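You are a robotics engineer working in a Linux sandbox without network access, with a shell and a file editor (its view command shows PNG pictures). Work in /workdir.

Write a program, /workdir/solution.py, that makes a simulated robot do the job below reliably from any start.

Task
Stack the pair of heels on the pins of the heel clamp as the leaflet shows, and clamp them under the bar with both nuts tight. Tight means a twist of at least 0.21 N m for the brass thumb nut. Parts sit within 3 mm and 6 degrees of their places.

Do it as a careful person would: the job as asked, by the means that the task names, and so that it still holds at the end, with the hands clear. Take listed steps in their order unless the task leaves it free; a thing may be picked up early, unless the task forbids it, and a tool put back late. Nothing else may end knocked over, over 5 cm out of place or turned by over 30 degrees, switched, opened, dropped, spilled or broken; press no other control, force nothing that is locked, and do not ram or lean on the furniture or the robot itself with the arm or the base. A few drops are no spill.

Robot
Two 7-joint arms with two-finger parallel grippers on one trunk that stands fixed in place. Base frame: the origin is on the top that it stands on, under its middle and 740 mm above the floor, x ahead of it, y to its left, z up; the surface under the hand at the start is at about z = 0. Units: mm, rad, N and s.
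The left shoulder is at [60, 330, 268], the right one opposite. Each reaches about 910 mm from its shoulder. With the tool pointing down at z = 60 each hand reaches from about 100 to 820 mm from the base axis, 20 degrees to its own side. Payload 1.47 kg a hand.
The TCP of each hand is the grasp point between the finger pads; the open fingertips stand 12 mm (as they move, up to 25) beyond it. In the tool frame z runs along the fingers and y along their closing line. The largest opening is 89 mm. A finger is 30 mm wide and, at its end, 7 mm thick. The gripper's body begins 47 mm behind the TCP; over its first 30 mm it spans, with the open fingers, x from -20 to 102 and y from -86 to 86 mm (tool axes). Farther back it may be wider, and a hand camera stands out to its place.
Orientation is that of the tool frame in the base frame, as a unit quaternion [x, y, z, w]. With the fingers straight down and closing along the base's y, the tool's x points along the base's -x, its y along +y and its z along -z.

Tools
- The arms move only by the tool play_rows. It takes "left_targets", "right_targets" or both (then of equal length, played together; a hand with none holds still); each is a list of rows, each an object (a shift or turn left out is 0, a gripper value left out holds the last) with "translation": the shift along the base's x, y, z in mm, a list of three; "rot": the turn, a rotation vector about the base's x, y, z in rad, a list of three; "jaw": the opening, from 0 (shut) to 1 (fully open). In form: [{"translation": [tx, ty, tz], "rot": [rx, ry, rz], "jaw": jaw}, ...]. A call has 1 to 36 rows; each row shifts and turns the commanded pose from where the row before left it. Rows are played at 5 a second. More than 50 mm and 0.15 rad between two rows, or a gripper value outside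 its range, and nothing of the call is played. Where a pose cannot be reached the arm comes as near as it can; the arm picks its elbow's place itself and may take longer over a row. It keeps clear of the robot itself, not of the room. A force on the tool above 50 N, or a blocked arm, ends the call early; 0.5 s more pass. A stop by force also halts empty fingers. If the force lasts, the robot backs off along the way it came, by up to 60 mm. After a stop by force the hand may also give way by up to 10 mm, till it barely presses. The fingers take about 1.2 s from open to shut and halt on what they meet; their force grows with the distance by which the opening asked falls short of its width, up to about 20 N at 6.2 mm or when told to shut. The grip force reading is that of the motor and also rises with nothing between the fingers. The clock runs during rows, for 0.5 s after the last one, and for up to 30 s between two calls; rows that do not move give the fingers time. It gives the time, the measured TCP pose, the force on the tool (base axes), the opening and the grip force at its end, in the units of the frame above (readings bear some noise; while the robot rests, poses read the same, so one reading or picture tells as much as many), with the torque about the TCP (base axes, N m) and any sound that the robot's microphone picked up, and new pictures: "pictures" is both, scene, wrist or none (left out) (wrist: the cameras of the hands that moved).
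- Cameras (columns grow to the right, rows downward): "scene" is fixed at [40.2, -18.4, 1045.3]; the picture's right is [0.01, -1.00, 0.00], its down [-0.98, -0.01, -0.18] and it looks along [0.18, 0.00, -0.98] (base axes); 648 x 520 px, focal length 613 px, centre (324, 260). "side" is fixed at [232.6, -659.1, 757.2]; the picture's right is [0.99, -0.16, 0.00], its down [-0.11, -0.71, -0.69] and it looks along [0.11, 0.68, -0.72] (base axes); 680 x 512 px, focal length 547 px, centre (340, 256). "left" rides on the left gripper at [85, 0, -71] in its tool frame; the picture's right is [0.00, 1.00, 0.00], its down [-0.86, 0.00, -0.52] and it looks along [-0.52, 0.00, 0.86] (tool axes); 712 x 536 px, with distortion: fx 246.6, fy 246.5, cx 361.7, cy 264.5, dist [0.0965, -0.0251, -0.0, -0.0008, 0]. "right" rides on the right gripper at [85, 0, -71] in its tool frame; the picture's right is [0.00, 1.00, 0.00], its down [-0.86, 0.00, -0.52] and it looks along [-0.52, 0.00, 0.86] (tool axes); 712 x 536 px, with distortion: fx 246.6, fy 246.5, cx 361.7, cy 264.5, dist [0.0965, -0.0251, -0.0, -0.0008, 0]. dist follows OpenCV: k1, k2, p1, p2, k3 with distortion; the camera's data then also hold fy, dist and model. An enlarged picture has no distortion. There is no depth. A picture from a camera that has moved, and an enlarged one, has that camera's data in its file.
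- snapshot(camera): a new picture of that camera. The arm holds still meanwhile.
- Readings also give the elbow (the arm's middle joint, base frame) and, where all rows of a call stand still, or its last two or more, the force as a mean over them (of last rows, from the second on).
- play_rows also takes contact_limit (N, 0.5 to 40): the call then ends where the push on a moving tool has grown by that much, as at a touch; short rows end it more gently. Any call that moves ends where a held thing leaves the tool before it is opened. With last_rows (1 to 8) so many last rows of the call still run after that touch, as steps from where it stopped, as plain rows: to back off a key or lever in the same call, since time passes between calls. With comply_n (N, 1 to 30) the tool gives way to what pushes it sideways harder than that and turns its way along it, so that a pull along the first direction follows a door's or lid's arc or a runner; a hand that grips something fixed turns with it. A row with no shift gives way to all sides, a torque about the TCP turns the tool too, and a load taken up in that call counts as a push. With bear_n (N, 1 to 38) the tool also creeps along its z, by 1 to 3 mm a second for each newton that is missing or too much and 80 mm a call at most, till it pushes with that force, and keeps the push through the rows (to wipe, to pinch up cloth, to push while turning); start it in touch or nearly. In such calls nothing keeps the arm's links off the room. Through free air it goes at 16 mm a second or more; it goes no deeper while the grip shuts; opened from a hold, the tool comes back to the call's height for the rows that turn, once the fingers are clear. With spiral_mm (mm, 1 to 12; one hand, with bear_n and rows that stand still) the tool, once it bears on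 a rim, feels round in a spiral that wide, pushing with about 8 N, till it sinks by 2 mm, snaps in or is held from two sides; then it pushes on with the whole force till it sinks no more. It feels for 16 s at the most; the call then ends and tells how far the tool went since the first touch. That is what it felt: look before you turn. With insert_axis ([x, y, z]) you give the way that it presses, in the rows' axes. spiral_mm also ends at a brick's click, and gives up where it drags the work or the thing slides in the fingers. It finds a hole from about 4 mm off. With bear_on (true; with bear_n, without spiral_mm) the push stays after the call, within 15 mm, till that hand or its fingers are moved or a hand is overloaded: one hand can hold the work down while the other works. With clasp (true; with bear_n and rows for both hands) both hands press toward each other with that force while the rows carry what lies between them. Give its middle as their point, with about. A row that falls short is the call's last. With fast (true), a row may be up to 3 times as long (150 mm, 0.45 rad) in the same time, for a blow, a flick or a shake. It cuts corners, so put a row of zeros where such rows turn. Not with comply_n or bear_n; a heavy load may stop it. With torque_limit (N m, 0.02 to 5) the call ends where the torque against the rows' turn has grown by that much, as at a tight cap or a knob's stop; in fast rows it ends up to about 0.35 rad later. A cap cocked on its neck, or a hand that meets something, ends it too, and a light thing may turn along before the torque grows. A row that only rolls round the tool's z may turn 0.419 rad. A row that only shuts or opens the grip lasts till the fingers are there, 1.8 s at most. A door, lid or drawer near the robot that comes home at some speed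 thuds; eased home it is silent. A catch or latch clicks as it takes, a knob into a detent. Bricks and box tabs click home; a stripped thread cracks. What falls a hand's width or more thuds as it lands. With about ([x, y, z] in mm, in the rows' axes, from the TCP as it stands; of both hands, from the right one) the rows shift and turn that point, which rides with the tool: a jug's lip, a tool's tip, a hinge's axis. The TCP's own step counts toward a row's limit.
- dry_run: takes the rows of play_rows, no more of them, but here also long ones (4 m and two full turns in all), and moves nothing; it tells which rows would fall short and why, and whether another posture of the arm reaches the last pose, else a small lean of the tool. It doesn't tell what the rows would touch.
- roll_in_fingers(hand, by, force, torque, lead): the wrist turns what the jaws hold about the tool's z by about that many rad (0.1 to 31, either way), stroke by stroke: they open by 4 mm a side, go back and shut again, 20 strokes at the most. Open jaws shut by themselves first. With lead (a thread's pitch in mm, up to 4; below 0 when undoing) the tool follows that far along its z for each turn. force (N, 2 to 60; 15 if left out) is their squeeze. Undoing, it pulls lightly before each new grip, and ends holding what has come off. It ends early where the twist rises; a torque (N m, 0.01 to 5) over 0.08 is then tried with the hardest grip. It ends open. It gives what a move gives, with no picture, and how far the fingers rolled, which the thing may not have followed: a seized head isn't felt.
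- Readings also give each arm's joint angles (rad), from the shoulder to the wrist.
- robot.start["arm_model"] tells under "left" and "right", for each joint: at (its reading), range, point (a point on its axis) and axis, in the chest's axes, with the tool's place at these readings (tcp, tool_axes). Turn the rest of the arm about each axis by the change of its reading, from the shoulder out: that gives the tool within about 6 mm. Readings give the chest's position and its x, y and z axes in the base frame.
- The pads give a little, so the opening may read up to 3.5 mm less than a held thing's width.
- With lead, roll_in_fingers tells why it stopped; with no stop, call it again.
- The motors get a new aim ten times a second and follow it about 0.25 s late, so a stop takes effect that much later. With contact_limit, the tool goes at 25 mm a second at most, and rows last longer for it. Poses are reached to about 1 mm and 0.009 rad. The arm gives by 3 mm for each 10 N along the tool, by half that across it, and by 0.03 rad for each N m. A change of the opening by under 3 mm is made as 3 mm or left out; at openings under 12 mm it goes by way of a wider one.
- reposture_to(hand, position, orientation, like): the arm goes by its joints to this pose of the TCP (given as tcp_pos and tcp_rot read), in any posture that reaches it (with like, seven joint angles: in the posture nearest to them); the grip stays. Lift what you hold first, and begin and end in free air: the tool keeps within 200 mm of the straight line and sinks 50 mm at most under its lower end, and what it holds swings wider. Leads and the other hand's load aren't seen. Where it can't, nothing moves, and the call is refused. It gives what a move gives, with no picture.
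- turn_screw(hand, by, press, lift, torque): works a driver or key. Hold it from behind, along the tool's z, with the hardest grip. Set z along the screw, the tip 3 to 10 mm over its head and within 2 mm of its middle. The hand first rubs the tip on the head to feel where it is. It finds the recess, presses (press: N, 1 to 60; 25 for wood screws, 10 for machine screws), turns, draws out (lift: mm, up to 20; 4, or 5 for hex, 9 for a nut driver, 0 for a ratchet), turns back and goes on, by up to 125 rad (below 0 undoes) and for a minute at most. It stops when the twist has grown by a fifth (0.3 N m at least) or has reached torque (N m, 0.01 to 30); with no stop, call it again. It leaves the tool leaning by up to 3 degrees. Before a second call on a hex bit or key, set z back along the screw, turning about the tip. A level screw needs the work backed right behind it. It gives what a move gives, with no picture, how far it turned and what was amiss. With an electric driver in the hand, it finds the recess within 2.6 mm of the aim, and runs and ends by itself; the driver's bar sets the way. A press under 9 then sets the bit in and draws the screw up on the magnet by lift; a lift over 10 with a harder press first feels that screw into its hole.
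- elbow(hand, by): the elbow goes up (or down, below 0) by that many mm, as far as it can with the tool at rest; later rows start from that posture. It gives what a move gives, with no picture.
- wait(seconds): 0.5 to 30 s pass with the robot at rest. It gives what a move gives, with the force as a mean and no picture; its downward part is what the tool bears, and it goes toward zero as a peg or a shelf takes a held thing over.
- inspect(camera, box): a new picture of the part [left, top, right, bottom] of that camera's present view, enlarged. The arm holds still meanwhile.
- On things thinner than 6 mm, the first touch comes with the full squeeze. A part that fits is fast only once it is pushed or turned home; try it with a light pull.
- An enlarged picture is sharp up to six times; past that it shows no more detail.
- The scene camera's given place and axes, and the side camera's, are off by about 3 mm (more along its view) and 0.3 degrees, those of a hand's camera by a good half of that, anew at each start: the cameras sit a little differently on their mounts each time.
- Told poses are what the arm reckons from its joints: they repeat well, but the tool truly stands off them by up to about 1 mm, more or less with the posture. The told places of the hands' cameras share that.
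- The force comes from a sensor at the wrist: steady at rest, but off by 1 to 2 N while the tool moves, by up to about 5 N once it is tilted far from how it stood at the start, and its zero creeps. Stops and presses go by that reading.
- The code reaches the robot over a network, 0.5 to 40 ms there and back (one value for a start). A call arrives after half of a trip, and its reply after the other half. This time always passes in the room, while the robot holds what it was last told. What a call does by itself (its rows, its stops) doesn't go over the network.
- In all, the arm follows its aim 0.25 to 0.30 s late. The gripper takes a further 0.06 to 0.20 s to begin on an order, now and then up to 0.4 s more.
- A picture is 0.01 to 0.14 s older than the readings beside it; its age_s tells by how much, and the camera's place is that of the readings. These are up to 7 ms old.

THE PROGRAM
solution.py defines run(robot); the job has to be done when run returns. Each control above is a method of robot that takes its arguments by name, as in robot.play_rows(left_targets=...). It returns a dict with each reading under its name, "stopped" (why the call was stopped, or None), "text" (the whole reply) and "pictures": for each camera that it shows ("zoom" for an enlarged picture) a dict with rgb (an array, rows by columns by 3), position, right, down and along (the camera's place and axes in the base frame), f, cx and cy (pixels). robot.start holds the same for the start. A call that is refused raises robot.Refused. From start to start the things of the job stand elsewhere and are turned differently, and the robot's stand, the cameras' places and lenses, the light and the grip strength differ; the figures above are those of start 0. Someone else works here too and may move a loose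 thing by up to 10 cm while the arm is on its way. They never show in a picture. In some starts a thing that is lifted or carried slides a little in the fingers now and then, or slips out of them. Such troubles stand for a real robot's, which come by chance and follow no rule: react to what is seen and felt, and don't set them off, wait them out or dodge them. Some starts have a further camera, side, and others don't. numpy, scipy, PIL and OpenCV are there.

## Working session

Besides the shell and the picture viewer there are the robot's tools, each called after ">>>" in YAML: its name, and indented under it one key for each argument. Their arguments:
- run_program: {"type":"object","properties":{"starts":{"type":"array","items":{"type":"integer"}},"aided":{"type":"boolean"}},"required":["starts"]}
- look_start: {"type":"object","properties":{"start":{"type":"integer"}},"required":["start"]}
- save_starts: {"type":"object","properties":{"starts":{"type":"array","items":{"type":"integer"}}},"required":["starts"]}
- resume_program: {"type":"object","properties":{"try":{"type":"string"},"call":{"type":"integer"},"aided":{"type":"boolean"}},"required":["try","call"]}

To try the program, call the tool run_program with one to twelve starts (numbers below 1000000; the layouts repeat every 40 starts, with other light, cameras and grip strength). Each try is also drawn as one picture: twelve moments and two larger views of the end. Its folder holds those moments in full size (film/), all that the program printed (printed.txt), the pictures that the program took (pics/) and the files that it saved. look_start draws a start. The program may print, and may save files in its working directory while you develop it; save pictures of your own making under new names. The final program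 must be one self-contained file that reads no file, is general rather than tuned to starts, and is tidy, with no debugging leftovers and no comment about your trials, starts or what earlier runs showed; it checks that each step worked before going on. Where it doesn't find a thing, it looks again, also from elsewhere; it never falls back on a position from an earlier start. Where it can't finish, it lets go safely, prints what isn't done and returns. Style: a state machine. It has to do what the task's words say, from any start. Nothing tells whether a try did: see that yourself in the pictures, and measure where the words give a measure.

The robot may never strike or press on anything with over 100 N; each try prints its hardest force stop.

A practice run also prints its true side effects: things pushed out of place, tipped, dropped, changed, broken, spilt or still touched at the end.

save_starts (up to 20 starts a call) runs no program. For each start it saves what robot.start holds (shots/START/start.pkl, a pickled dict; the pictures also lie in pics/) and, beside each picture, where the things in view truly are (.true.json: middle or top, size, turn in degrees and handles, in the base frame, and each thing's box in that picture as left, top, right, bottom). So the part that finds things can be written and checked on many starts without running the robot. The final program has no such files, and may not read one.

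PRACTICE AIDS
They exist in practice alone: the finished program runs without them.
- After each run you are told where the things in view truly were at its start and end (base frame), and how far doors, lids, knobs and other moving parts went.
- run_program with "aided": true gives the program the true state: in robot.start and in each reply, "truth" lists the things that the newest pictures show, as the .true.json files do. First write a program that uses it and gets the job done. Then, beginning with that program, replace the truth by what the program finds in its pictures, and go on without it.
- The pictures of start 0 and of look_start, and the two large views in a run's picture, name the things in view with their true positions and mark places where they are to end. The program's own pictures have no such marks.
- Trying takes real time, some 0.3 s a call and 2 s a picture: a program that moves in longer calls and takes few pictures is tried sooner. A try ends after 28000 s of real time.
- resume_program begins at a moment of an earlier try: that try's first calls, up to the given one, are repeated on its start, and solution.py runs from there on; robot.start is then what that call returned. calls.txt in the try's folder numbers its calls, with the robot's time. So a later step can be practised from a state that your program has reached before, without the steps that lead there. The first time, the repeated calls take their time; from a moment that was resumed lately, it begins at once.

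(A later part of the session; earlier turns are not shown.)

```bash
cd /workdir; ls runs | tail -20; ls runs/020_start24; cat runs/020_start24/printed.txt | tail -20; cut -c1-190 runs/020_start24/log.txt | tail -70
```

```text
009_start9
010_start24
010_start26
011_start24
012_start11
012_start16
012_start22
012_start24
012_start26
012_start4
012_start7
012_start9
013_start4
014_start24
015_start24
016_start24
017_start24
018_start24
019_start24
020_start24
calls.txt
film
film.png
fits.pkl
log.txt
pics
printed.txt
solution.py
v001.pkl
v002.pkl
v003.pkl
v004.pkl
v005.pkl
v006.pkl
v007.pkl
v008.pkl
   c455 t693.7 play l n12 d[0. 0. 0.] r[-0.  0. 90.]  -> [190.6, 71.9, 84.1] F[0.0, 0.0, -0.4] T[0.0, 0.01, -0.02] o38.0 g0.1 
   fit thumb nut v[1] [191.31  71.32  56.63  -5.73   0.25] sup0.84 seen1.00 moved[ 0.51 -0.28  0.03] 5.7
   c457 t695.4 play l n1 d[0. 0. 0.] r[0. 0. 0.] jaw0  -> [191.2, 71.7, 84.3] F[-1.0, 1.8, 2.1] T[-0.15, -0.18, 0.18] o27.9 g28.1 
   c458 t696.3 play l n2 d[0. 0. 0.] r[ 0.  0. -3.]  -> [191.3, 71.8, 84.2] F[-0.4, -0.3, -0.4] T[-0.02, -0.01, 0.43] o27.9 g27.9 
   c459 t697.3 play l n2 d[0. 0. 0.] r[-0.  0. -3.]  -> [191.3, 72.0, 84.0] F[0.0, 0.3, -0.4] T[-0.03, -0.01, 0.36] o28.3 g28.2 
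   c460 t698.2 play l n2 d[0. 0. 0.] r[ 0. -0. -3.]  -> [191.4, 72.0, 83.8] F[0.3, 0.0, -0.2] T[0.01, 0.03, 0.36] o28.9 g28.0 
   fit thumb nut v[2] [191.32  71.4   56.62  -7.81   0.11] sup0.82 seen0.85 moved[ 0.52 -0.2   0.02] 7.8
   c462 t699.5 play l n2 d[0. 0. 0.] r[ 0. -0. -3.]  -> [191.5, 72.2, 83.7] F[2.7, 1.4, -0.5] T[0.0, 0.01, 0.32] o29.3 g27.8 
   c463 t700.5 play l n2 d[0. 0. 0.] r[ 0.  0. -3.]  -> [191.2, 71.6, 83.7] F[-0.5, -1.6, -0.4] T[0.03, 0.04, 0.29] o29.6 g27.9 
   c464 t701.4 play l n2 d[0. 0. 0.] r[ 0. -0. -3.]  -> [191.5, 72.0, 83.7] F[0.5, 1.3, -0.4] T[-0.07, -0.07, 0.21] o29.6 g28.0 
   fit thumb nut v[3] [191.2   71.3   56.67  21.91   0.05] sup0.84 seen0.93 moved[ 0.4  -0.3   0.07] 21.9
   c466 t702.9 play l n2 d[0. 0. 0.] r[-0. -0. -3.]  -> [191.3, 71.8, 83.7] F[0.4, -1.7, -0.3] T[0.05, 0.09, 0.18] o30.0 g27.8 
   c467 t704.6 play l n2 d[0. 0. 0.] r[ 0. -0. -3.]  -> [191.4, 71.9, 83.7] F[-0.3, 0.3, -0.4] T[-0.11, -0.08, 0.11] o30.0 g27.7 
   c468 t705.6 play l n2 d[0. 0. 0.] r[ 0.  0. -3.]  -> [191.5, 72.0, 83.7] F[2.7, 0.7, -0.4] T[0.02, -0.02, 0.1] o29.6 g27.8 
   fit thumb nut v[4] [191.04  71.21  56.75  -8.81   0.22] sup0.83 seen0.93 moved[ 0.24 -0.39  0.15] 8.8
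   c470 t707.6 play l n2 d[0. 0. 0.] r[ 0.  0. -3.]  -> [191.2, 71.7, 83.8] F[0.2, -0.6, -0.2] T[-0.07, 0.01, 0.0] o29.6 g27.7 
   c471 t708.6 play l n2 d[0. 0. 0.] r[ 0. -0. -3.]  -> [191.4, 71.9, 83.8] F[1.2, -0.2, -0.8] T[-0.03, -0.03, 0.02] o29.6 g27.4 
   c472 t709.5 play l n2 d[0. 0. 0.] r[ 0.  0. -3.]  -> [191.5, 71.9, 83.8] F[2.9, 2.3, -0.5] T[-0.04, -0.02, -0.05] o29.3 g27.6 
   fit thumb nut v[5] [191.12  71.36  56.62  -8.5    0.22] sup0.84 seen0.86 moved[ 0.32 -0.24  0.02] 8.5
   c474 t710.8 play l n2 d[0. 0. 0.] r[ 0. -0. -3.]  -> [191.6, 71.9, 83.8] F[2.4, 1.8, -0.4] T[0.01, -0.04, -0.09] o28.9 g27.8 
   c475 t711.8 play l n2 d[0. 0. 0.] r[ 0. -0. -3.]  -> [191.5, 71.9, 83.9] F[0.4, -0.8, -1.0] T[0.0, -0.01, -0.15] o27.9 g27.9 
   c476 t712.7 play l n2 d[0. 0. 0.] r[ 0. -0. -3.]  -> [191.6, 72.1, 84.1] F[0.6, -0.5, -1.0] T[-0.04, -0.03, 0.16] o27.6 g27.7 
   fit thumb nut v[6] [191.05  71.5   56.82  -8.25   0.33] sup0.92 seen0.72 moved[ 0.25 -0.1   0.22] 8.3
   c478 t713.9 play l n2 d[0. 0. 0.] r[ 0. -0. -3.]  -> [191.6, 72.0, 84.1] F[4.3, 0.3, -1.9] T[0.03, -0.05, 0.42] o27.9 g27.7 
   c479 t714.8 play l n2 d[0. 0. 0.] r[ 0. -0. -3.]  -> [191.6, 72.0, 84.1] F[0.7, -0.3, -1.2] T[-0.01, -0.02, 0.41] o28.3 g27.6 
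   c480 t715.8 play l n2 d[0. 0. 0.] r[ 0. -0. -3.]  -> [191.3, 71.9, 84.0] F[2.6, -1.5, -2.1] T[0.03, -0.08, 0.34] o28.9 g27.9 
   fit thumb nut v[7] [191.15  71.56  56.58  20.7    0.48] sup0.86 seen0.89 moved[ 0.35 -0.04 -0.02] 20.7
   c482 t718.0 play l n1 d[0. 0. 0.] r[0. 0. 0.] jaw38  -> [191.4, 72.0, 84.7] F[-0.1, 0.2, -0.3] T[-0.02, -0.01, -0.02] o37.6 g0.1 
   fit thumb nut v[8] [191.21  71.69  56.5   20.8    0.34] sup0.89 seen1.00 moved[ 0.41  0.09 -0.1 ] 20.8
```

```bash
cd /workdir; ls /tmp/*.py; tail -n 75 solution.py | cut -c1-200
```

```text
/tmp/e1.py
/tmp/e2.py
/tmp/e3.py
/tmp/e4.py
/tmp/e5.py
/tmp/e6.py
/tmp/e7.py
/tmp/ed.py
/tmp/res.py
/tmp/t.py
    f=globals()[name]
    def g(kind,guesses,view,*a,**k):
        r=f(kind,guesses,view,*a,**k);views=[view];P(f'   fit {kind.name} v{[v.n for v in views]} {show(r.frame)} sup{r.support:.2f} seen{r.seen:.2f} moved{r.frame[:3,3]-guesses[0][:3,3]} {np.degrees(
        _FITS.append((kind.name,[v.n for v in views],guesses[0],r.frame,r.support));_pk.dump(_FITS,open('fits.pkl','wb'))
        return r
    globals()[name]=g
_wrapfit('best_fit')
_fit=fit
def fit(shape,guess,view,*a,**k):
    r=_fit(shape,guess,view,*a,**k);views=[view]
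    if not any(shape is K.shape for K in (CLAMP,*BOARDS,*PARTS)):
        P(f'   fit {"fingers" if shape is FINGERTIPS else "assembly"} v{[v.n for v in views]} {show(r.frame)} sup{r.support:.2f} seen{r.seen:.2f} moved{r.frame[:3,3]-guess[:3,3]} {np.degrees(apart(r.f
        _FITS.append(('fingers' if shape is FINGERTIPS else 'assembly',[v.n for v in views],guess,r.frame,r.support))
    return r
_NAMED={'kind:'+k.name+str(i):k for i,k in enumerate((CLAMP,*BOARDS,*PARTS))}
_NAMED.update({f'seat{i}{j}':s for i,(k,ss) in enumerate(STEPS) for j,s in enumerate(ss)})
_CLASSES={k:v for k,v in globals().items() if isinstance(v,type) and v.__module__==__name__}
class _Pk(_pk.Pickler):
    def persistent_id(s,o):
        if o is s.robot:return 'robot'
        if isinstance(o,type):return 'class:'+o.__name__ if _CLASSES.get(o.__name__) is o else None
        return next((k for k,v in _NAMED.items() if v is o),None)
class _Un(_pk.Unpickler):
    def persistent_load(s,k): return s.robot if k=='robot' else _CLASSES[k[6:]] if k.startswith('class:') else _NAMED[k]
def _save(job,name):
    for v in job.arms.lenses.values(): v.levels=None
    job.arms.readings.pop('pictures',None)
    with open(f's{_C[0]:04d}_{name}.pkl','wb') as f:
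        p=_Pk(f);p.robot=job.arms.robot;p.dump((job,_C[0]))
def restore(robot,data):
    import io,base64
    u=_Un(io.BytesIO(base64.b64decode(data)));u.robot=robot;job,_C[0]=u.load()
    job.arms.room.__dict__.setdefault('refused',{h:[] for h in HANDS})
    job.arms.loads={h:v for h,v in job.arms.loads.items() if v is not None}
    for c,l in list(job.arms.lenses.items()):
        if isinstance(l,tuple):
            v,m=l;v.frame=inverse(m)@pose(v.__dict__.pop('eye'),v.axes.T);v.frame[:3,3]+=job.arms.camera_shifts.get(c,0);job.arms.lenses[c]=v
    return job
STATE_NAMES='prepare survey search choose examine grasp carry align insert check set_down engage run_down tighten inspect_work recover finish give_up'.split()
def _wrapstate(name):
    f=getattr(Job,name)
    def g(self,*a):
        t=_tm.process_time();p=self.part
        P(f"== {name} c{_C[0]} t{self.arms.readings['time_s']} cpu{t:.0f}",p and p.kind.name,(f'{self.plan.hand} grip{self.plan.grip.cost:.1f} cost{self.plan.cost:.1f}{" ASIDE"*self.aside}' if name=='
        try:_save(self,name)
        except Exception as e:P('save failed',e)
        try:return f(self,*a)
        except Setback as e:
            P('!! Setback',e);raise
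    g.__name__=name;setattr(Job,name,g)
for _n in STATE_NAMES:
    if hasattr(Job,_n):_wrapstate(_n)


def main(job):
    a=job.arms;h=job.hand
    a.aims[h]=a.tool(h)
    m=flat_pose(190.8,71.6,56.6,np.radians(25))
    def see(nut):
        v=a.look(h,surroundings(NUT,nut,15))
        return best_fit(NUT,[flat_pose(*nut[:3,3],y) for y in (0,.17,.35)],v,(2,2,2,.03,.03,.2),()).frame
    def turn(deg,lead=0,step=0.14,**k):
        ang=np.radians(deg);n=int(np.ceil(abs(ang)/step));s=a.aims[h]
        return a.play(h,[shifted(turned(s,UP*ang*i/n,s[:3,3]),UP*lead*ang*i/n/2/np.pi) for i in range(1,n+1)],**k)
    a.readings.update(a.robot.start);a.aims[h]=a.tool(h)
    turn(90);see(m);a.grip(h,0)
    for k in range(18):
        turn(-3,step=0.03)
        if k%3==2:see(m)
    a.grip(h,38);see(m)


def run(robot):
    job=restore(robot,b'gASV/j8AAAAAAACMCWNsYXNzOkpvYpRRKYGUfZQojARhcm1zlIwKY2xhc3M6QXJtc5RRKYGUfZQojAVyb2JvdJRoB1GMCHJlYWRpbmdzlH2UKIwHc3RvcHBlZJSMbnN0b3BwZWQgaW4gcm93IDExIChsZWZ0IGhhbmQpOiB0aGUgdG9y
    main(job)
```

```bash
cd /workdir; for r in 016 017 018 019; do echo == $r; cut -c1-200 runs/${r}_start24/log.txt | tail -32; done; cat /tmp/e4.py
```

```text
== 016
   c431 t611.5 play l n1 d[0. 0. 0.] r[0. 0. 0.] jaw38  -> [189.1, 73.9, 89.8] F[-0.1, 0.1, -0.5] T[0.0, -0.01, -0.01] o38.0 g0.1 
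   c432 t616.7 play l n23 d[ 1.09 -2.47  0.  ] r[ -0.   0. 180.]  -> [193.3, 68.5, 90.1] F[-0.1, 0.4, -0.3] T[-0.06, -0.01, -0.01] o38.0 g0.0 
   fit thumb nut v[7] [192.71  69.44  58.85  24.21   0.19] sup0.82 seen1.00 moved[ 0.02 -0.19 -0.02] 24.2
   c434 t617.8 play l n1 d[ 0.02 -0.19  0.  ] r[0. 0. 0.]  -> [193.2, 68.6, 89.9] F[0.1, 0.4, -0.3] T[-0.07, 0.03, -0.01] o38.0 g0.0 
   c435 t619.1 play l n1 d[0. 0. 0.] r[0. 0. 0.] jaw0  -> [193.5, 69.3, 90.3] F[2.0, 2.3, 0.1] T[-0.01, -0.02, -0.02] o27.6 g27.9 
   c436 t624.3 play l n23 d[-1.14  2.86 -0.62] r[   0.   -0. -180.] {'torque_limit': 0.15} -> [189.1, 73.6, 89.4] F[-8.2, 4.7, 2.7] T[-0.04, 0.17, 0.01] o27.6 g27.9 
   c437 t625.9 play l n1 d[0. 0. 0.] r[0. 0. 0.] jaw38  -> [189.1, 73.7, 89.4] F[0.0, 0.1, -0.4] T[-0.01, 0.02, -0.01] o38.0 g0.1 
   c438 t631.0 play l n23 d[ 1.14 -2.86  0.  ] r[ -0.   0. 180.]  -> [193.6, 68.6, 90.5] F[-0.2, 0.1, -0.7] T[-0.01, -0.03, -0.02] o38.0 g0.1 
   fit thumb nut v[8] [192.69  69.55  58.19  24.22   0.27] sup0.83 seen1.00 moved[-0.02  0.11 -0.06] 24.2
   c440 t632.1 play l n1 d[-0.02  0.11 -0.03] r[0. 0. 0.]  -> [193.5, 68.7, 90.4] F[-0.1, 0.1, -0.7] T[-0.01, -0.01, -0.02] o38.0 g0.0 
   c441 t633.3 play l n1 d[0. 0. 0.] r[0. 0. 0.] jaw0  -> [193.9, 69.1, 90.5] F[1.5, 2.2, 0.1] T[-0.02, -0.06, 0.0] o27.6 g27.6 
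   c442 t638.5 play l n23 d[-1.09  2.64 -0.62] r[   0.   -0. -180.] {'torque_limit': 0.15} -> [189.1, 73.9, 89.8] F[-9.3, 5.4, 5.0] T[-0.02, 0.22, 0.0] o27.6 g27.6 
== engage c442 t638.5
[ 1.21 -0.38 -0.12  2.86 -0.06  0.67 -2.75]
   c443 t639.6 wait r  {'seconds': 0.5} -> [367.6, -345.0, 474.3] F[0.0, 0.2, 0.1] T[-0.03, -0.01, 0.01] o32.5 g0.0 
   c444 t640.6 wait r  {'seconds': 0.5} -> [367.6, -345.0, 474.3] F[0.2, 0.4, 0.2] T[-0.05, 0.0, 0.03] o32.5 g0.0 
   c445 t641.6 wait r  {'seconds': 0.5} -> [367.6, -345.0, 474.3] F[0.0, 0.3, 0.0] T[-0.05, -0.01, 0.02] o32.5 g0.0 
   c446 t642.6 play l n2 d[ 0.16  0.16 -0.01] r[-0.  0. -3.]  -> [189.3, 73.9, 89.8] F[-8.7, 5.2, 5.1] T[0.03, 0.2, -0.01] o27.6 g28.3 
   c447 t643.6 play l n2 d[ 0.17  0.15 -0.01] r[-0. -0. -3.]  -> [189.5, 74.0, 89.7] F[-10.7, 1.4, 1.8] T[0.13, 0.07, -0.02] o27.6 g28.3 
   c448 t644.5 play l n2 d[ 0.18  0.14 -0.01] r[-0. -0. -3.]  -> [189.6, 74.1, 89.7] F[-9.7, 2.0, 1.8] T[0.0, 0.29, -0.04] o27.6 g28.3 
   c449 t645.5 play l n2 d[ 0.19  0.13 -0.01] r[-0. -0. -3.]  -> [189.8, 74.2, 89.7] F[-9.4, 2.2, 1.9] T[-0.06, 0.25, -0.03] o27.6 g27.4 
   c450 t646.5 play l n2 d[ 0.19  0.12 -0.01] r[ 0. -0. -3.]  -> [189.9, 74.3, 89.7] F[-10.4, 1.6, 1.7] T[-0.04, 0.17, -0.02] o27.6 g28.0 
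   c451 t647.4 play l n2 d[ 0.2   0.11 -0.01] r[-0. -0. -3.]  -> [190.1, 74.4, 89.6] F[-10.0, 1.3, 1.6] T[0.15, 0.09, -0.03] o27.6 g28.3 
   c452 t648.4 play l n2 d[ 0.2   0.1  -0.01] r[-0. -0. -3.]  -> [190.2, 74.4, 89.6] F[-10.0, 3.4, 4.5] T[-0.03, 0.21, -0.01] o27.6 g27.7 
   c453 t649.3 play l n2 d[ 0.21  0.09 -0.01] r[-0. -0. -3.]  -> [190.3, 74.4, 89.4] F[-9.3, 2.3, 1.4] T[-0.02, 0.21, -0.01] o27.6 g27.5 
   c454 t650.3 play l n2 d[ 0.21  0.08 -0.01] r[ 0. -0. -3.]  -> [190.5, 74.4, 89.4] F[-9.1, 2.1, 1.3] T[0.02, 0.18, -0.02] o27.6 g27.7 
   c455 t651.3 play l n2 d[ 0.22  0.06 -0.01] r[-0. -0. -3.]  -> [190.6, 74.5, 89.4] F[-9.5, 2.2, 1.3] T[-0.08, 0.17, -0.02] o27.6 g28.1 
   c456 t652.2 play l n2 d[ 0.22  0.05 -0.01] r[ 0. -0. -3.]  -> [190.8, 74.5, 89.4] F[-9.0, 3.3, 1.6] T[-0.01, 0.19, -0.01] o27.6 g27.4 
   c457 t653.2 play l n2 d[ 0.22  0.04 -0.01] r[-0. -0. -3.]  -> [191.1, 74.6, 89.3] F[-8.9, 3.0, 1.5] T[0.03, 0.17, -0.02] o27.6 g28.4 
   c458 t654.7 wait r  {'seconds': 1} -> [367.6, -345.0, 474.3] F[-0.1, 0.2, 0.1] T[-0.03, -0.02, 0.01] o32.5 g0.1 
   c459 t656.3 play l n1 d[0. 0. 0.] r[0. 0. 0.] jaw38  -> [191.1, 74.6, 89.3] F[0.1, 0.1, -0.5] T[-0.01, 0.02, -0.02] o38.0 g0.1 
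   fit thumb nut v[9] [192.78  71.83  57.48  18.33   0.31] sup0.85 seen1.00 moved[ 0.09  2.28 -0.71] 18.3
== 017
   c401 t545.7 play l n15 d[0. 0. 0.] r[ -0.  -0. 120.]  -> [189.1, 69.6, 91.3] F[-0.1, 0.0, -0.5] T[-0.01, -0.01, -0.03] o38.0 g0.0 
   fit thumb nut v[1] [192.36  69.67  62.03  24.79   0.3 ] sup0.81 seen1.00 moved[ 1.28 -1.55  0.03] 24.8
      in tool [ 2.32 -2.18 29.28] eye [ 85.53   0.66 -67.94] tool [   0.26    0.11 -100.  ] aim-tool [-0.35  0.88 -0.8 ]
   c403 t546.8 play l n1 d[ 3.26  0.07 -2.27] r[0. 0. 0.]  -> [192.5, 70.5, 89.0] F[0.0, 0.0, -0.5] T[0.0, -0.01, -0.03] o38.0 g0.0 
   fit thumb nut v[2] [192.42  69.44  61.98  -5.14   0.08] sup0.81 seen1.00 moved[ 0.07 -0.23 -0.05] 5.1
      in tool [ 0.68  0.88 27.02] eye [ 85.53   0.64 -68.  ] tool [   0.07    0.19 -100.  ] aim-tool [-0.49  0.05 -0.77]
   c405 t548.3 play l n1 d[0. 0. 0.] r[0. 0. 0.] jaw0  -> [192.4, 70.4, 89.0] F[-0.1, -0.1, -0.4] T[-0.01, 0.01, -0.03] o27.6 g27.6 
   fit thumb nut v[3] [192.42  69.4   62.06  24.87   0.13] sup0.77 seen0.84 moved[ 0.   -0.05  0.08] 24.9
      in tool [ 0.67  0.79 26.94] eye [ 85.59   0.66 -67.94] tool [   0.26    0.11 -100.  ] aim-tool [-0.39  0.15 -0.77]
   c407 t550.9 play l n8 d[ 0.    0.   -0.21] r[  0.   0. -60.]  -> [190.8, 69.7, 88.7] F[-9.2, -0.4, 2.1] T[-0.11, -0.05, 0.03] o27.6 g28.2 
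   fit thumb nut v[4] [191.2   70.06  61.86  -5.32   0.08] sup0.87 seen0.75 moved[-1.22  0.62 -0.12] 5.3
      in tool [-0.44 -0.31 26.84] eye [ 84.18  -0.39 -68.24] tool [   0.    0. -100.] aim-tool [ 1.21  0.85 -0.68]
   c409 t553.3 play l n8 d[ 0.    0.   -0.21] r[ -0.   0. -60.]  -> [189.6, 71.2, 88.4] F[-8.6, 2.7, 3.6] T[0.01, 0.16, 0.0] o27.6 g27.8 
   fit thumb nut v[5] [190.96  71.34  61.72  24.94   0.04] sup0.89 seen0.73 moved[-0.25  1.28 -0.13] 24.9
      in tool [-1.39 -0.27 26.67] eye [ 83.26  -0.12 -68.28] tool [  -0.2    -0.03 -100.  ] aim-tool [ 2.41 -0.65 -0.59]
   c411 t555.7 play l n8 d[ 0.    0.   -0.21] r[  0.  -0. -60.]  -> [190.2, 72.8, 88.4] F[-5.4, 4.4, 2.2] T[-0.01, 0.15, 0.0] o27.6 g27.9 
   fit thumb nut v[6] [192.09  72.14  61.32  24.36   0.41] sup0.80 seen0.86 moved[ 1.13  0.8  -0.4 ] 24.4
      in tool [-2.01  0.81 27.07] eye [ 82.9    0.89 -68.11] tool [  -0.49    0.41 -100.  ] aim-tool [ 1.81 -2.25 -0.8 ]
== 018
      in tool [ 0.04 -0.19 27.11] eye [ 83.3   -0.12 -68.24] tool [   0.   -0. -100.] aim-tool [-0.38  1.23 -0.78]
   c407 t550.9 play l n8 d[ 0.    0.   -0.21] r[  0.   0. -60.]  -> [191.3, 71.3, 88.9] F[-3.0, -3.2, -0.2] T[0.0, 0.02, 0.01] o27.6 g27.8 
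   fit thumb nut v[4] [191.42  71.26  61.72  -4.82   0.07] sup0.91 seen0.72 moved[-0.12 -0.3  -0.38] 4.8
      in tool [-0.03 -0.16 27.18] eye [ 83.3   -0.12 -68.24] tool [  -0.16   -0.13 -100.  ] aim-tool [-0.18  1.23 -0.79]
   c409 t553.3 play l n8 d[ 0.    0.   -0.21] r[ -0.   0. -60.]  -> [191.1, 71.5, 88.7] F[-2.4, -3.0, -0.7] T[0.03, -0.01, -0.01] o27.6 g27.8 
   fit thumb nut v[5] [191.2   71.3   61.52  -4.87   0.31] sup0.91 seen0.72 moved[-0.22  0.05 -0.19] 4.9
      in tool [-0.09 -0.17 27.18] eye [ 83.3   -0.12 -68.24] tool [  -0.17   -0.23 -100.  ] aim-tool [ 0.02  1.03 -0.79]
   c411 t555.6 play l n8 d[ 0.    0.   -0.21] r[  0.  -0. -60.]  -> [191.1, 71.8, 88.8] F[0.2, 0.0, -0.6] T[0.0, -0.02, -0.01] o27.6 g28.0 
   fit thumb nut v[6] [191.03  71.62  61.64  -4.77   0.3 ] sup0.95 seen0.72 moved[-0.16  0.32  0.11] 4.8
      in tool [-0.07 -0.18 27.16] eye [ 83.3   -0.12 -68.24] tool [   0.    0. -100.] aim-tool [ 0.02  0.73 -1.1 ]
   c413 t556.9 play l n1 d[0 0 0] r[0. 0. 0.] jaw38  -> [191.1, 71.8, 88.7] F[-0.1, 0.1, -0.6] T[-0.01, -0.02, -0.02] o38.0 g0.0 
   fit thumb nut v[7] [191.05  71.58  61.58  -4.93   0.33] sup0.89 seen1.00 moved[ 0.02 -0.04 -0.06] 4.9
      in tool [-0.11 -0.2  27.12] eye [ 83.3   -0.12 -68.24] tool [   0.    0. -100.] aim-tool [ 0.02  0.73 -1.  ]
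   c415 t562.4 play l n23 d[0. 0. 0.] r[  0.   0. 180.]  -> [191.3, 71.9, 89.1] F[0.0, 0.1, -0.6] T[-0.02, 0.01, -0.03] o38.0 g0.1 
   fit thumb nut v[8] [191.59  71.59  61.64  24.87   0.22] sup0.82 seen1.00 moved[ 0.56 -0.03 -0.  ] 24.9
      in tool [ 0.47  0.14 27.46] eye [ 83.3   -0.12 -68.24] tool [   0.14    0.37 -100.  ] aim-tool [-0.2 -0.1 -0.4]
   c417 t563.5 play l n1 d[ 0.29 -0.31 -0.46] r[0. 0. 0.]  -> [191.5, 72.0, 89.1] F[-0.1, 0.0, -0.5] T[0.0, -0.01, -0.03] o38.0 g0.1 
   fit thumb nut v[9] [191.61  71.51  61.71  -5.04   0.32] sup0.83 seen1.00 moved[ 0.02 -0.08  0.07] 5.1
      in tool [ 0.51  0.37 27.39] eye [ 83.3   -0.12 -68.24] tool [  -0.04    0.45 -100.  ] aim-tool [-0.11 -0.51 -0.86]
   c419 t565.0 play l n1 d[0. 0. 0.] r[0. 0. 0.] jaw0  -> [192.0, 70.8, 89.1] F[-2.5, -1.3, -0.2] T[-0.07, 0.01, -0.04] o27.6 g28.3 
   c420 t567.1 play l n8 d[0 0 0] r[  0.   0. -60.] {'comply_n': 1.5, 'torque_limit': 0.15} -> [191.0, 70.8, 88.8] F[-0.1, 0.2, -0.1] T[-0.03, 0.05, 0.0] o27.6 g28.1 
   fit thumb nut v[10] [191.32  71.18  61.35  -4.74   0.32] sup0.90 seen0.73 moved[-0.29 -0.33 -0.36] 4.7
      in tool [-0.39 -0.12 27.45] eye [ 83.3   -0.12 -68.24] tool [   0.44    0.09 -100.  ] aim-tool [ 0.39  0.69 -0.56]
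   c422 t569.5 play l n8 d[0 0 0] r[  0.   0. -60.] {'comply_n': 1.5, 'torque_limit': 0.15} -> [190.3, 71.3, 88.4] F[-3.4, 1.5, 1.1] T[-0.07, -0.01, 0.01] o27.6 g28.1 
   fit thumb nut v[11] [190.86  71.3   60.89  25.04   0.13] sup0.88 seen0.73 moved[-0.46  0.12 -0.46] 25.0
      in tool [-0.49 -0.11 27.51] eye [ 83.3   -0.12 -68.24] tool [   0.23   -0.17 -100.  ] aim-tool [ 1.09  0.19 -0.16]
   c424 t572.0 play l n8 d[0 0 0] r[  0.   0. -60.] {'comply_n': 1.5, 'torque_limit': 0.15} -> [190.7, 72.2, 88.4] F[1.0, -0.3, -0.3] T[-0.03, -0.02, -0.01] o27.6 g27.7 
   fit thumb nut v[12] [190.98  71.72  60.97  -4.73   0.08] sup0.91 seen0.73 moved[0.12 0.42 0.08] 4.7
      in tool [-0.46 -0.13 27.43] eye [ 83.3   -0.12 -68.24] tool [   0.11   -0.26 -100.  ] aim-tool [ 0.69 -0.71 -0.16]
   c426 t573.1 play l n1 d[0. 0. 0.] r[0. 0. 0.] jaw38  -> [190.7, 71.7, 88.7] F[0.0, 0.2, -0.3] T[-0.02, 0.01, -0.02] o38.0 g0.2 
   fit thumb nut v[13] [190.86  71.57  60.93  -4.9    0.33] sup0.88 seen1.00 moved[-0.12 -0.15 -0.04] 4.9
      in tool [-0.19  0.06 27.77] eye [ 83.3   -0.12 -68.24] tool [  -0.07   -0.19 -100.  ] aim-tool [ 0.   0.5 -0.3]
== 019
   c441 t641.8 play l n23 d[ 0.    0.   -0.62] r[  -0.    0. -180.] {'torque_limit': 0.12} -> [190.6, 72.1, 84.7] F[-2.8, -0.7, -0.5] T[-0.08, -0.02, 0.01] o27.6 g27.9 
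   c442 t643.0 play l n1 d[0. 0. 0.] r[0. 0. 0.] jaw38  -> [191.9, 71.7, 85.7] F[0.1, 0.0, -0.5] T[0.01, 0.02, -0.02] o38.0 g0.0 
   c443 t648.1 play l n23 d[0. 0. 0.] r[  0.   0. 180.]  -> [192.1, 72.5, 85.9] F[-0.1, 0.2, -0.3] T[-0.03, -0.01, -0.02] o38.0 g0.0 
   fit thumb nut v[8] [191.64  71.89  57.61  25.07   0.19] sup0.83 seen1.00 moved[ 0.09  0.44 -0.71] 25.1
   c445 t649.2 play l n1 d[-0.46 -0.61 -0.79] r[0. 0. 0.]  -> [191.3, 71.6, 84.9] F[0.0, 0.3, -0.5] T[-0.05, 0.0, -0.02] o38.0 g0.0 
   c446 t650.4 play l n1 d[0. 0. 0.] r[0. 0. 0.] jaw0  -> [191.4, 71.6, 85.0] F[0.3, 0.4, -0.3] T[-0.05, 0.0, -0.01] o27.6 g28.3 
   c447 t655.6 play l n23 d[ 0.    0.   -0.62] r[   0.   -0. -180.] {'torque_limit': 0.12} -> [191.1, 72.0, 84.4] F[1.7, -1.5, -0.6] T[0.06, 0.05, -0.02] o27.6 g28.2 
   c448 t656.7 play l n1 d[0. 0. 0.] r[0. 0. 0.] jaw38  -> [191.1, 72.0, 85.2] F[-0.1, 0.2, -0.5] T[-0.03, -0.02, -0.02] o38.0 g0.1 
   c449 t661.9 play l n23 d[0. 0. 0.] r[ -0.   0. 180.]  -> [191.3, 71.9, 84.5] F[0.0, 0.2, -0.7] T[-0.03, 0.0, -0.03] o38.0 g0.1 
   fit thumb nut v[9] [191.48  71.83  56.94  -5.43   0.45] sup0.83 seen1.00 moved[-0.16 -0.06 -0.67] 5.5
   c451 t662.9 play l n1 d[ 0.18 -0.07 -0.06] r[0. 0. 0.]  -> [191.3, 71.7, 84.6] F[-0.1, 0.0, -0.6] T[0.0, 0.0, -0.03] o38.0 g0.1 
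   c452 t664.1 play l n1 d[0. 0. 0.] r[0. 0. 0.] jaw0  -> [191.3, 71.6, 84.6] F[-0.7, -0.3, -0.5] T[-0.02, 0.0, -0.05] o27.6 g27.9 
   c453 t672.7 play l n36 d[ 0.    0.   -0.36] r[   0.     0.  -102.9] {'torque_limit': 0.12} -> [190.8, 71.7, 84.3] F[-0.1, 0.2, -0.2] T[0.01, -0.02, -0.01] o27.6 g27.8 
   c454 t676.1 play l n27 d[ 0.    0.   -0.27] r[  0.   -0.  -77.1] {'torque_limit': 0.12} -> [190.8, 71.8, 84.2] F[0.0, 0.1, -0.5] T[0.01, 0.03, -0.13] o27.6 g27.9 stopped in row 11 (left hand): the 
== engage c454 t676.1
   fit thumb nut v[10] [190.79  71.57  56.61  13.79   0.25] sup0.91 seen0.72 moved[-0.69 -0.25 -0.33] 13.8
   c456 t677.4 play l n3 d[0. 0. 0.] r[0. 0. 0.]  -> [190.8, 71.8, 84.2] F[0.0, 0.1, -0.6] T[0.0, 0.02, -0.04] o27.6 g28.2 
   c457 t678.4 play l n2 d[0. 0. 0.] r[-0.  0. -2.]  -> [190.8, 71.8, 84.2] F[-0.5, -0.1, -0.4] T[0.0, 0.0, 0.11] o27.6 g28.0 
   c458 t679.4 play l n2 d[0. 0. 0.] r[ 0.  0. -2.]  -> [190.8, 71.8, 84.2] F[-0.2, -0.1, -0.3] T[0.02, 0.01, 0.11] o27.6 g28.5 
   c459 t680.3 play l n2 d[0. 0. 0.] r[ 0. -0. -2.]  -> [190.8, 71.8, 84.2] F[0.3, -0.2, -0.4] T[0.0, 0.01, 0.19] o27.6 g28.1 
   c460 t681.3 play l n2 d[0. 0. 0.] r[-0. -0. -2.]  -> [190.8, 71.8, 84.2] F[-0.2, -0.6, -0.5] T[-0.01, -0.06, 0.15] o27.6 g27.3 
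   c461 t682.2 play l n2 d[0. 0. 0.] r[-0. -0. -2.]  -> [190.8, 71.8, 84.1] F[0.8, -2.1, -0.6] T[0.16, 0.01, 0.15] o27.6 g28.1 
   c462 t683.2 play l n2 d[0. 0. 0.] r[-0.  0. -2.]  -> [190.8, 71.8, 84.1] F[-0.1, -0.2, -0.5] T[0.07, 0.04, 0.29] o27.6 g27.7 
   c463 t684.2 play l n2 d[0. 0. 0.] r[ 0. -0. -2.]  -> [190.8, 71.8, 84.1] F[-0.4, -0.7, -0.2] T[0.03, 0.06, 0.37] o27.6 g27.9 
   c464 t685.1 play l n2 d[0. 0. 0.] r[-0.  0. -2.]  -> [190.8, 71.8, 84.0] F[0.0, -0.6, -0.4] T[0.05, -0.04, 0.3] o27.6 g28.0 
   c465 t686.1 play l n2 d[0. 0. 0.] r[-0.  0. -2.]  -> [190.8, 71.8, 84.0] F[-0.1, -0.1, -0.4] T[-0.05, 0.0, 0.41] o27.6 g27.7 
   c466 t687.1 play l n2 d[0. 0. 0.] r[ 0. -0. -2.]  -> [190.9, 71.8, 84.0] F[-0.1, 0.0, -0.5] T[-0.02, 0.0, 0.4] o27.9 g27.8 
   c467 t688.0 play l n2 d[0. 0. 0.] r[-0.  0. -2.]  -> [191.0, 71.8, 84.0] F[-0.6, -0.4, -0.4] T[-0.04, -0.02, 0.53] o27.9 g28.1 
   fit thumb nut v[11] [190.92  71.58  56.46  24.65   0.45] sup0.89 seen0.75 moved[ 0.13  0.   -0.15] 24.7
   c469 t689.5 play l n3 d[0. 0. 0.] r[0. 0. 0.]  -> [190.9, 71.8, 84.0] F[-0.6, -0.3, -0.2] T[0.03, -0.07, 0.12] o27.9 g27.7 
   c470 t690.6 play l n1 d[0. 0. 0.] r[0. 0. 0.] jaw38  -> [190.9, 71.8, 84.0] F[-0.3, 0.1, -0.4] T[0.0, -0.04, -0.01] o38.0 g0.1 
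   fit thumb nut v[12] [190.59  71.66  56.68  23.96   0.35] sup0.83 seen1.00 moved[-0.33  0.08  0.22] 24.0
def main(job):
    a=job.arms;h=job.hand
    nut=flat_pose(191.08,71.22,62,np.radians(25))
    def see(nut):
        v=a.look(h,surroundings(NUT,nut,15))
        return best_fit(NUT,[flat_pose(*nut[:3,3],y) for y in (0,.17,.35)],v,(2,2,2,.03,.03,.2),()).frame
    def turn(deg,axis,lead=1.25,step=0.14,**k):
        ang=np.radians(deg);n=int(np.ceil(abs(ang)/step));s=a.aims[h]
        return a.play(h,[shifted(turned(s,UP*ang*i/n,axis),UP*lead*ang*i/n/2/np.pi) for i in range(1,n+1)],**k)
    m1=see(nut);y1=yaw_of(a.tool(h)@np.diag([1,-1,-1,1]))
    turn(120,m1[:3,3],0)
    m2=see(nut);R=rotation(UP*np.radians(120))[:2,:2]
    p=np.r_[np.linalg.solve(np.eye(2)-R,m2[:2,3]-R@m1[:2,3]),0];P('pivot',p)
    start=a.aims[h]
    for s in range(14):
        t=start.copy();t[:3,3]=m2[:3,3]+UP*27.5;a.move(h,t,5)
        a.grip(h,0)
        st=turn(-180,p,torque_limit=0.15)
        if st:break
        a.grip(h,38);turn(180,p,0);m2=see(shifted(m2,-UP*.6))
    _save(job,'engage');P(f"== engage c{_C[0]} t{a.readings['time_s']}")
    P(a.joints(h))
    for k in range(3): a.call('wait',seconds=0.5)
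    for k in range(12):
        turn(-3,p,step=0.03)
        if abs(a.readings[h+'_torque'][2])>0.4:break
    a.call('wait',seconds=1)
    a.grip(h,38);see(m2)
```

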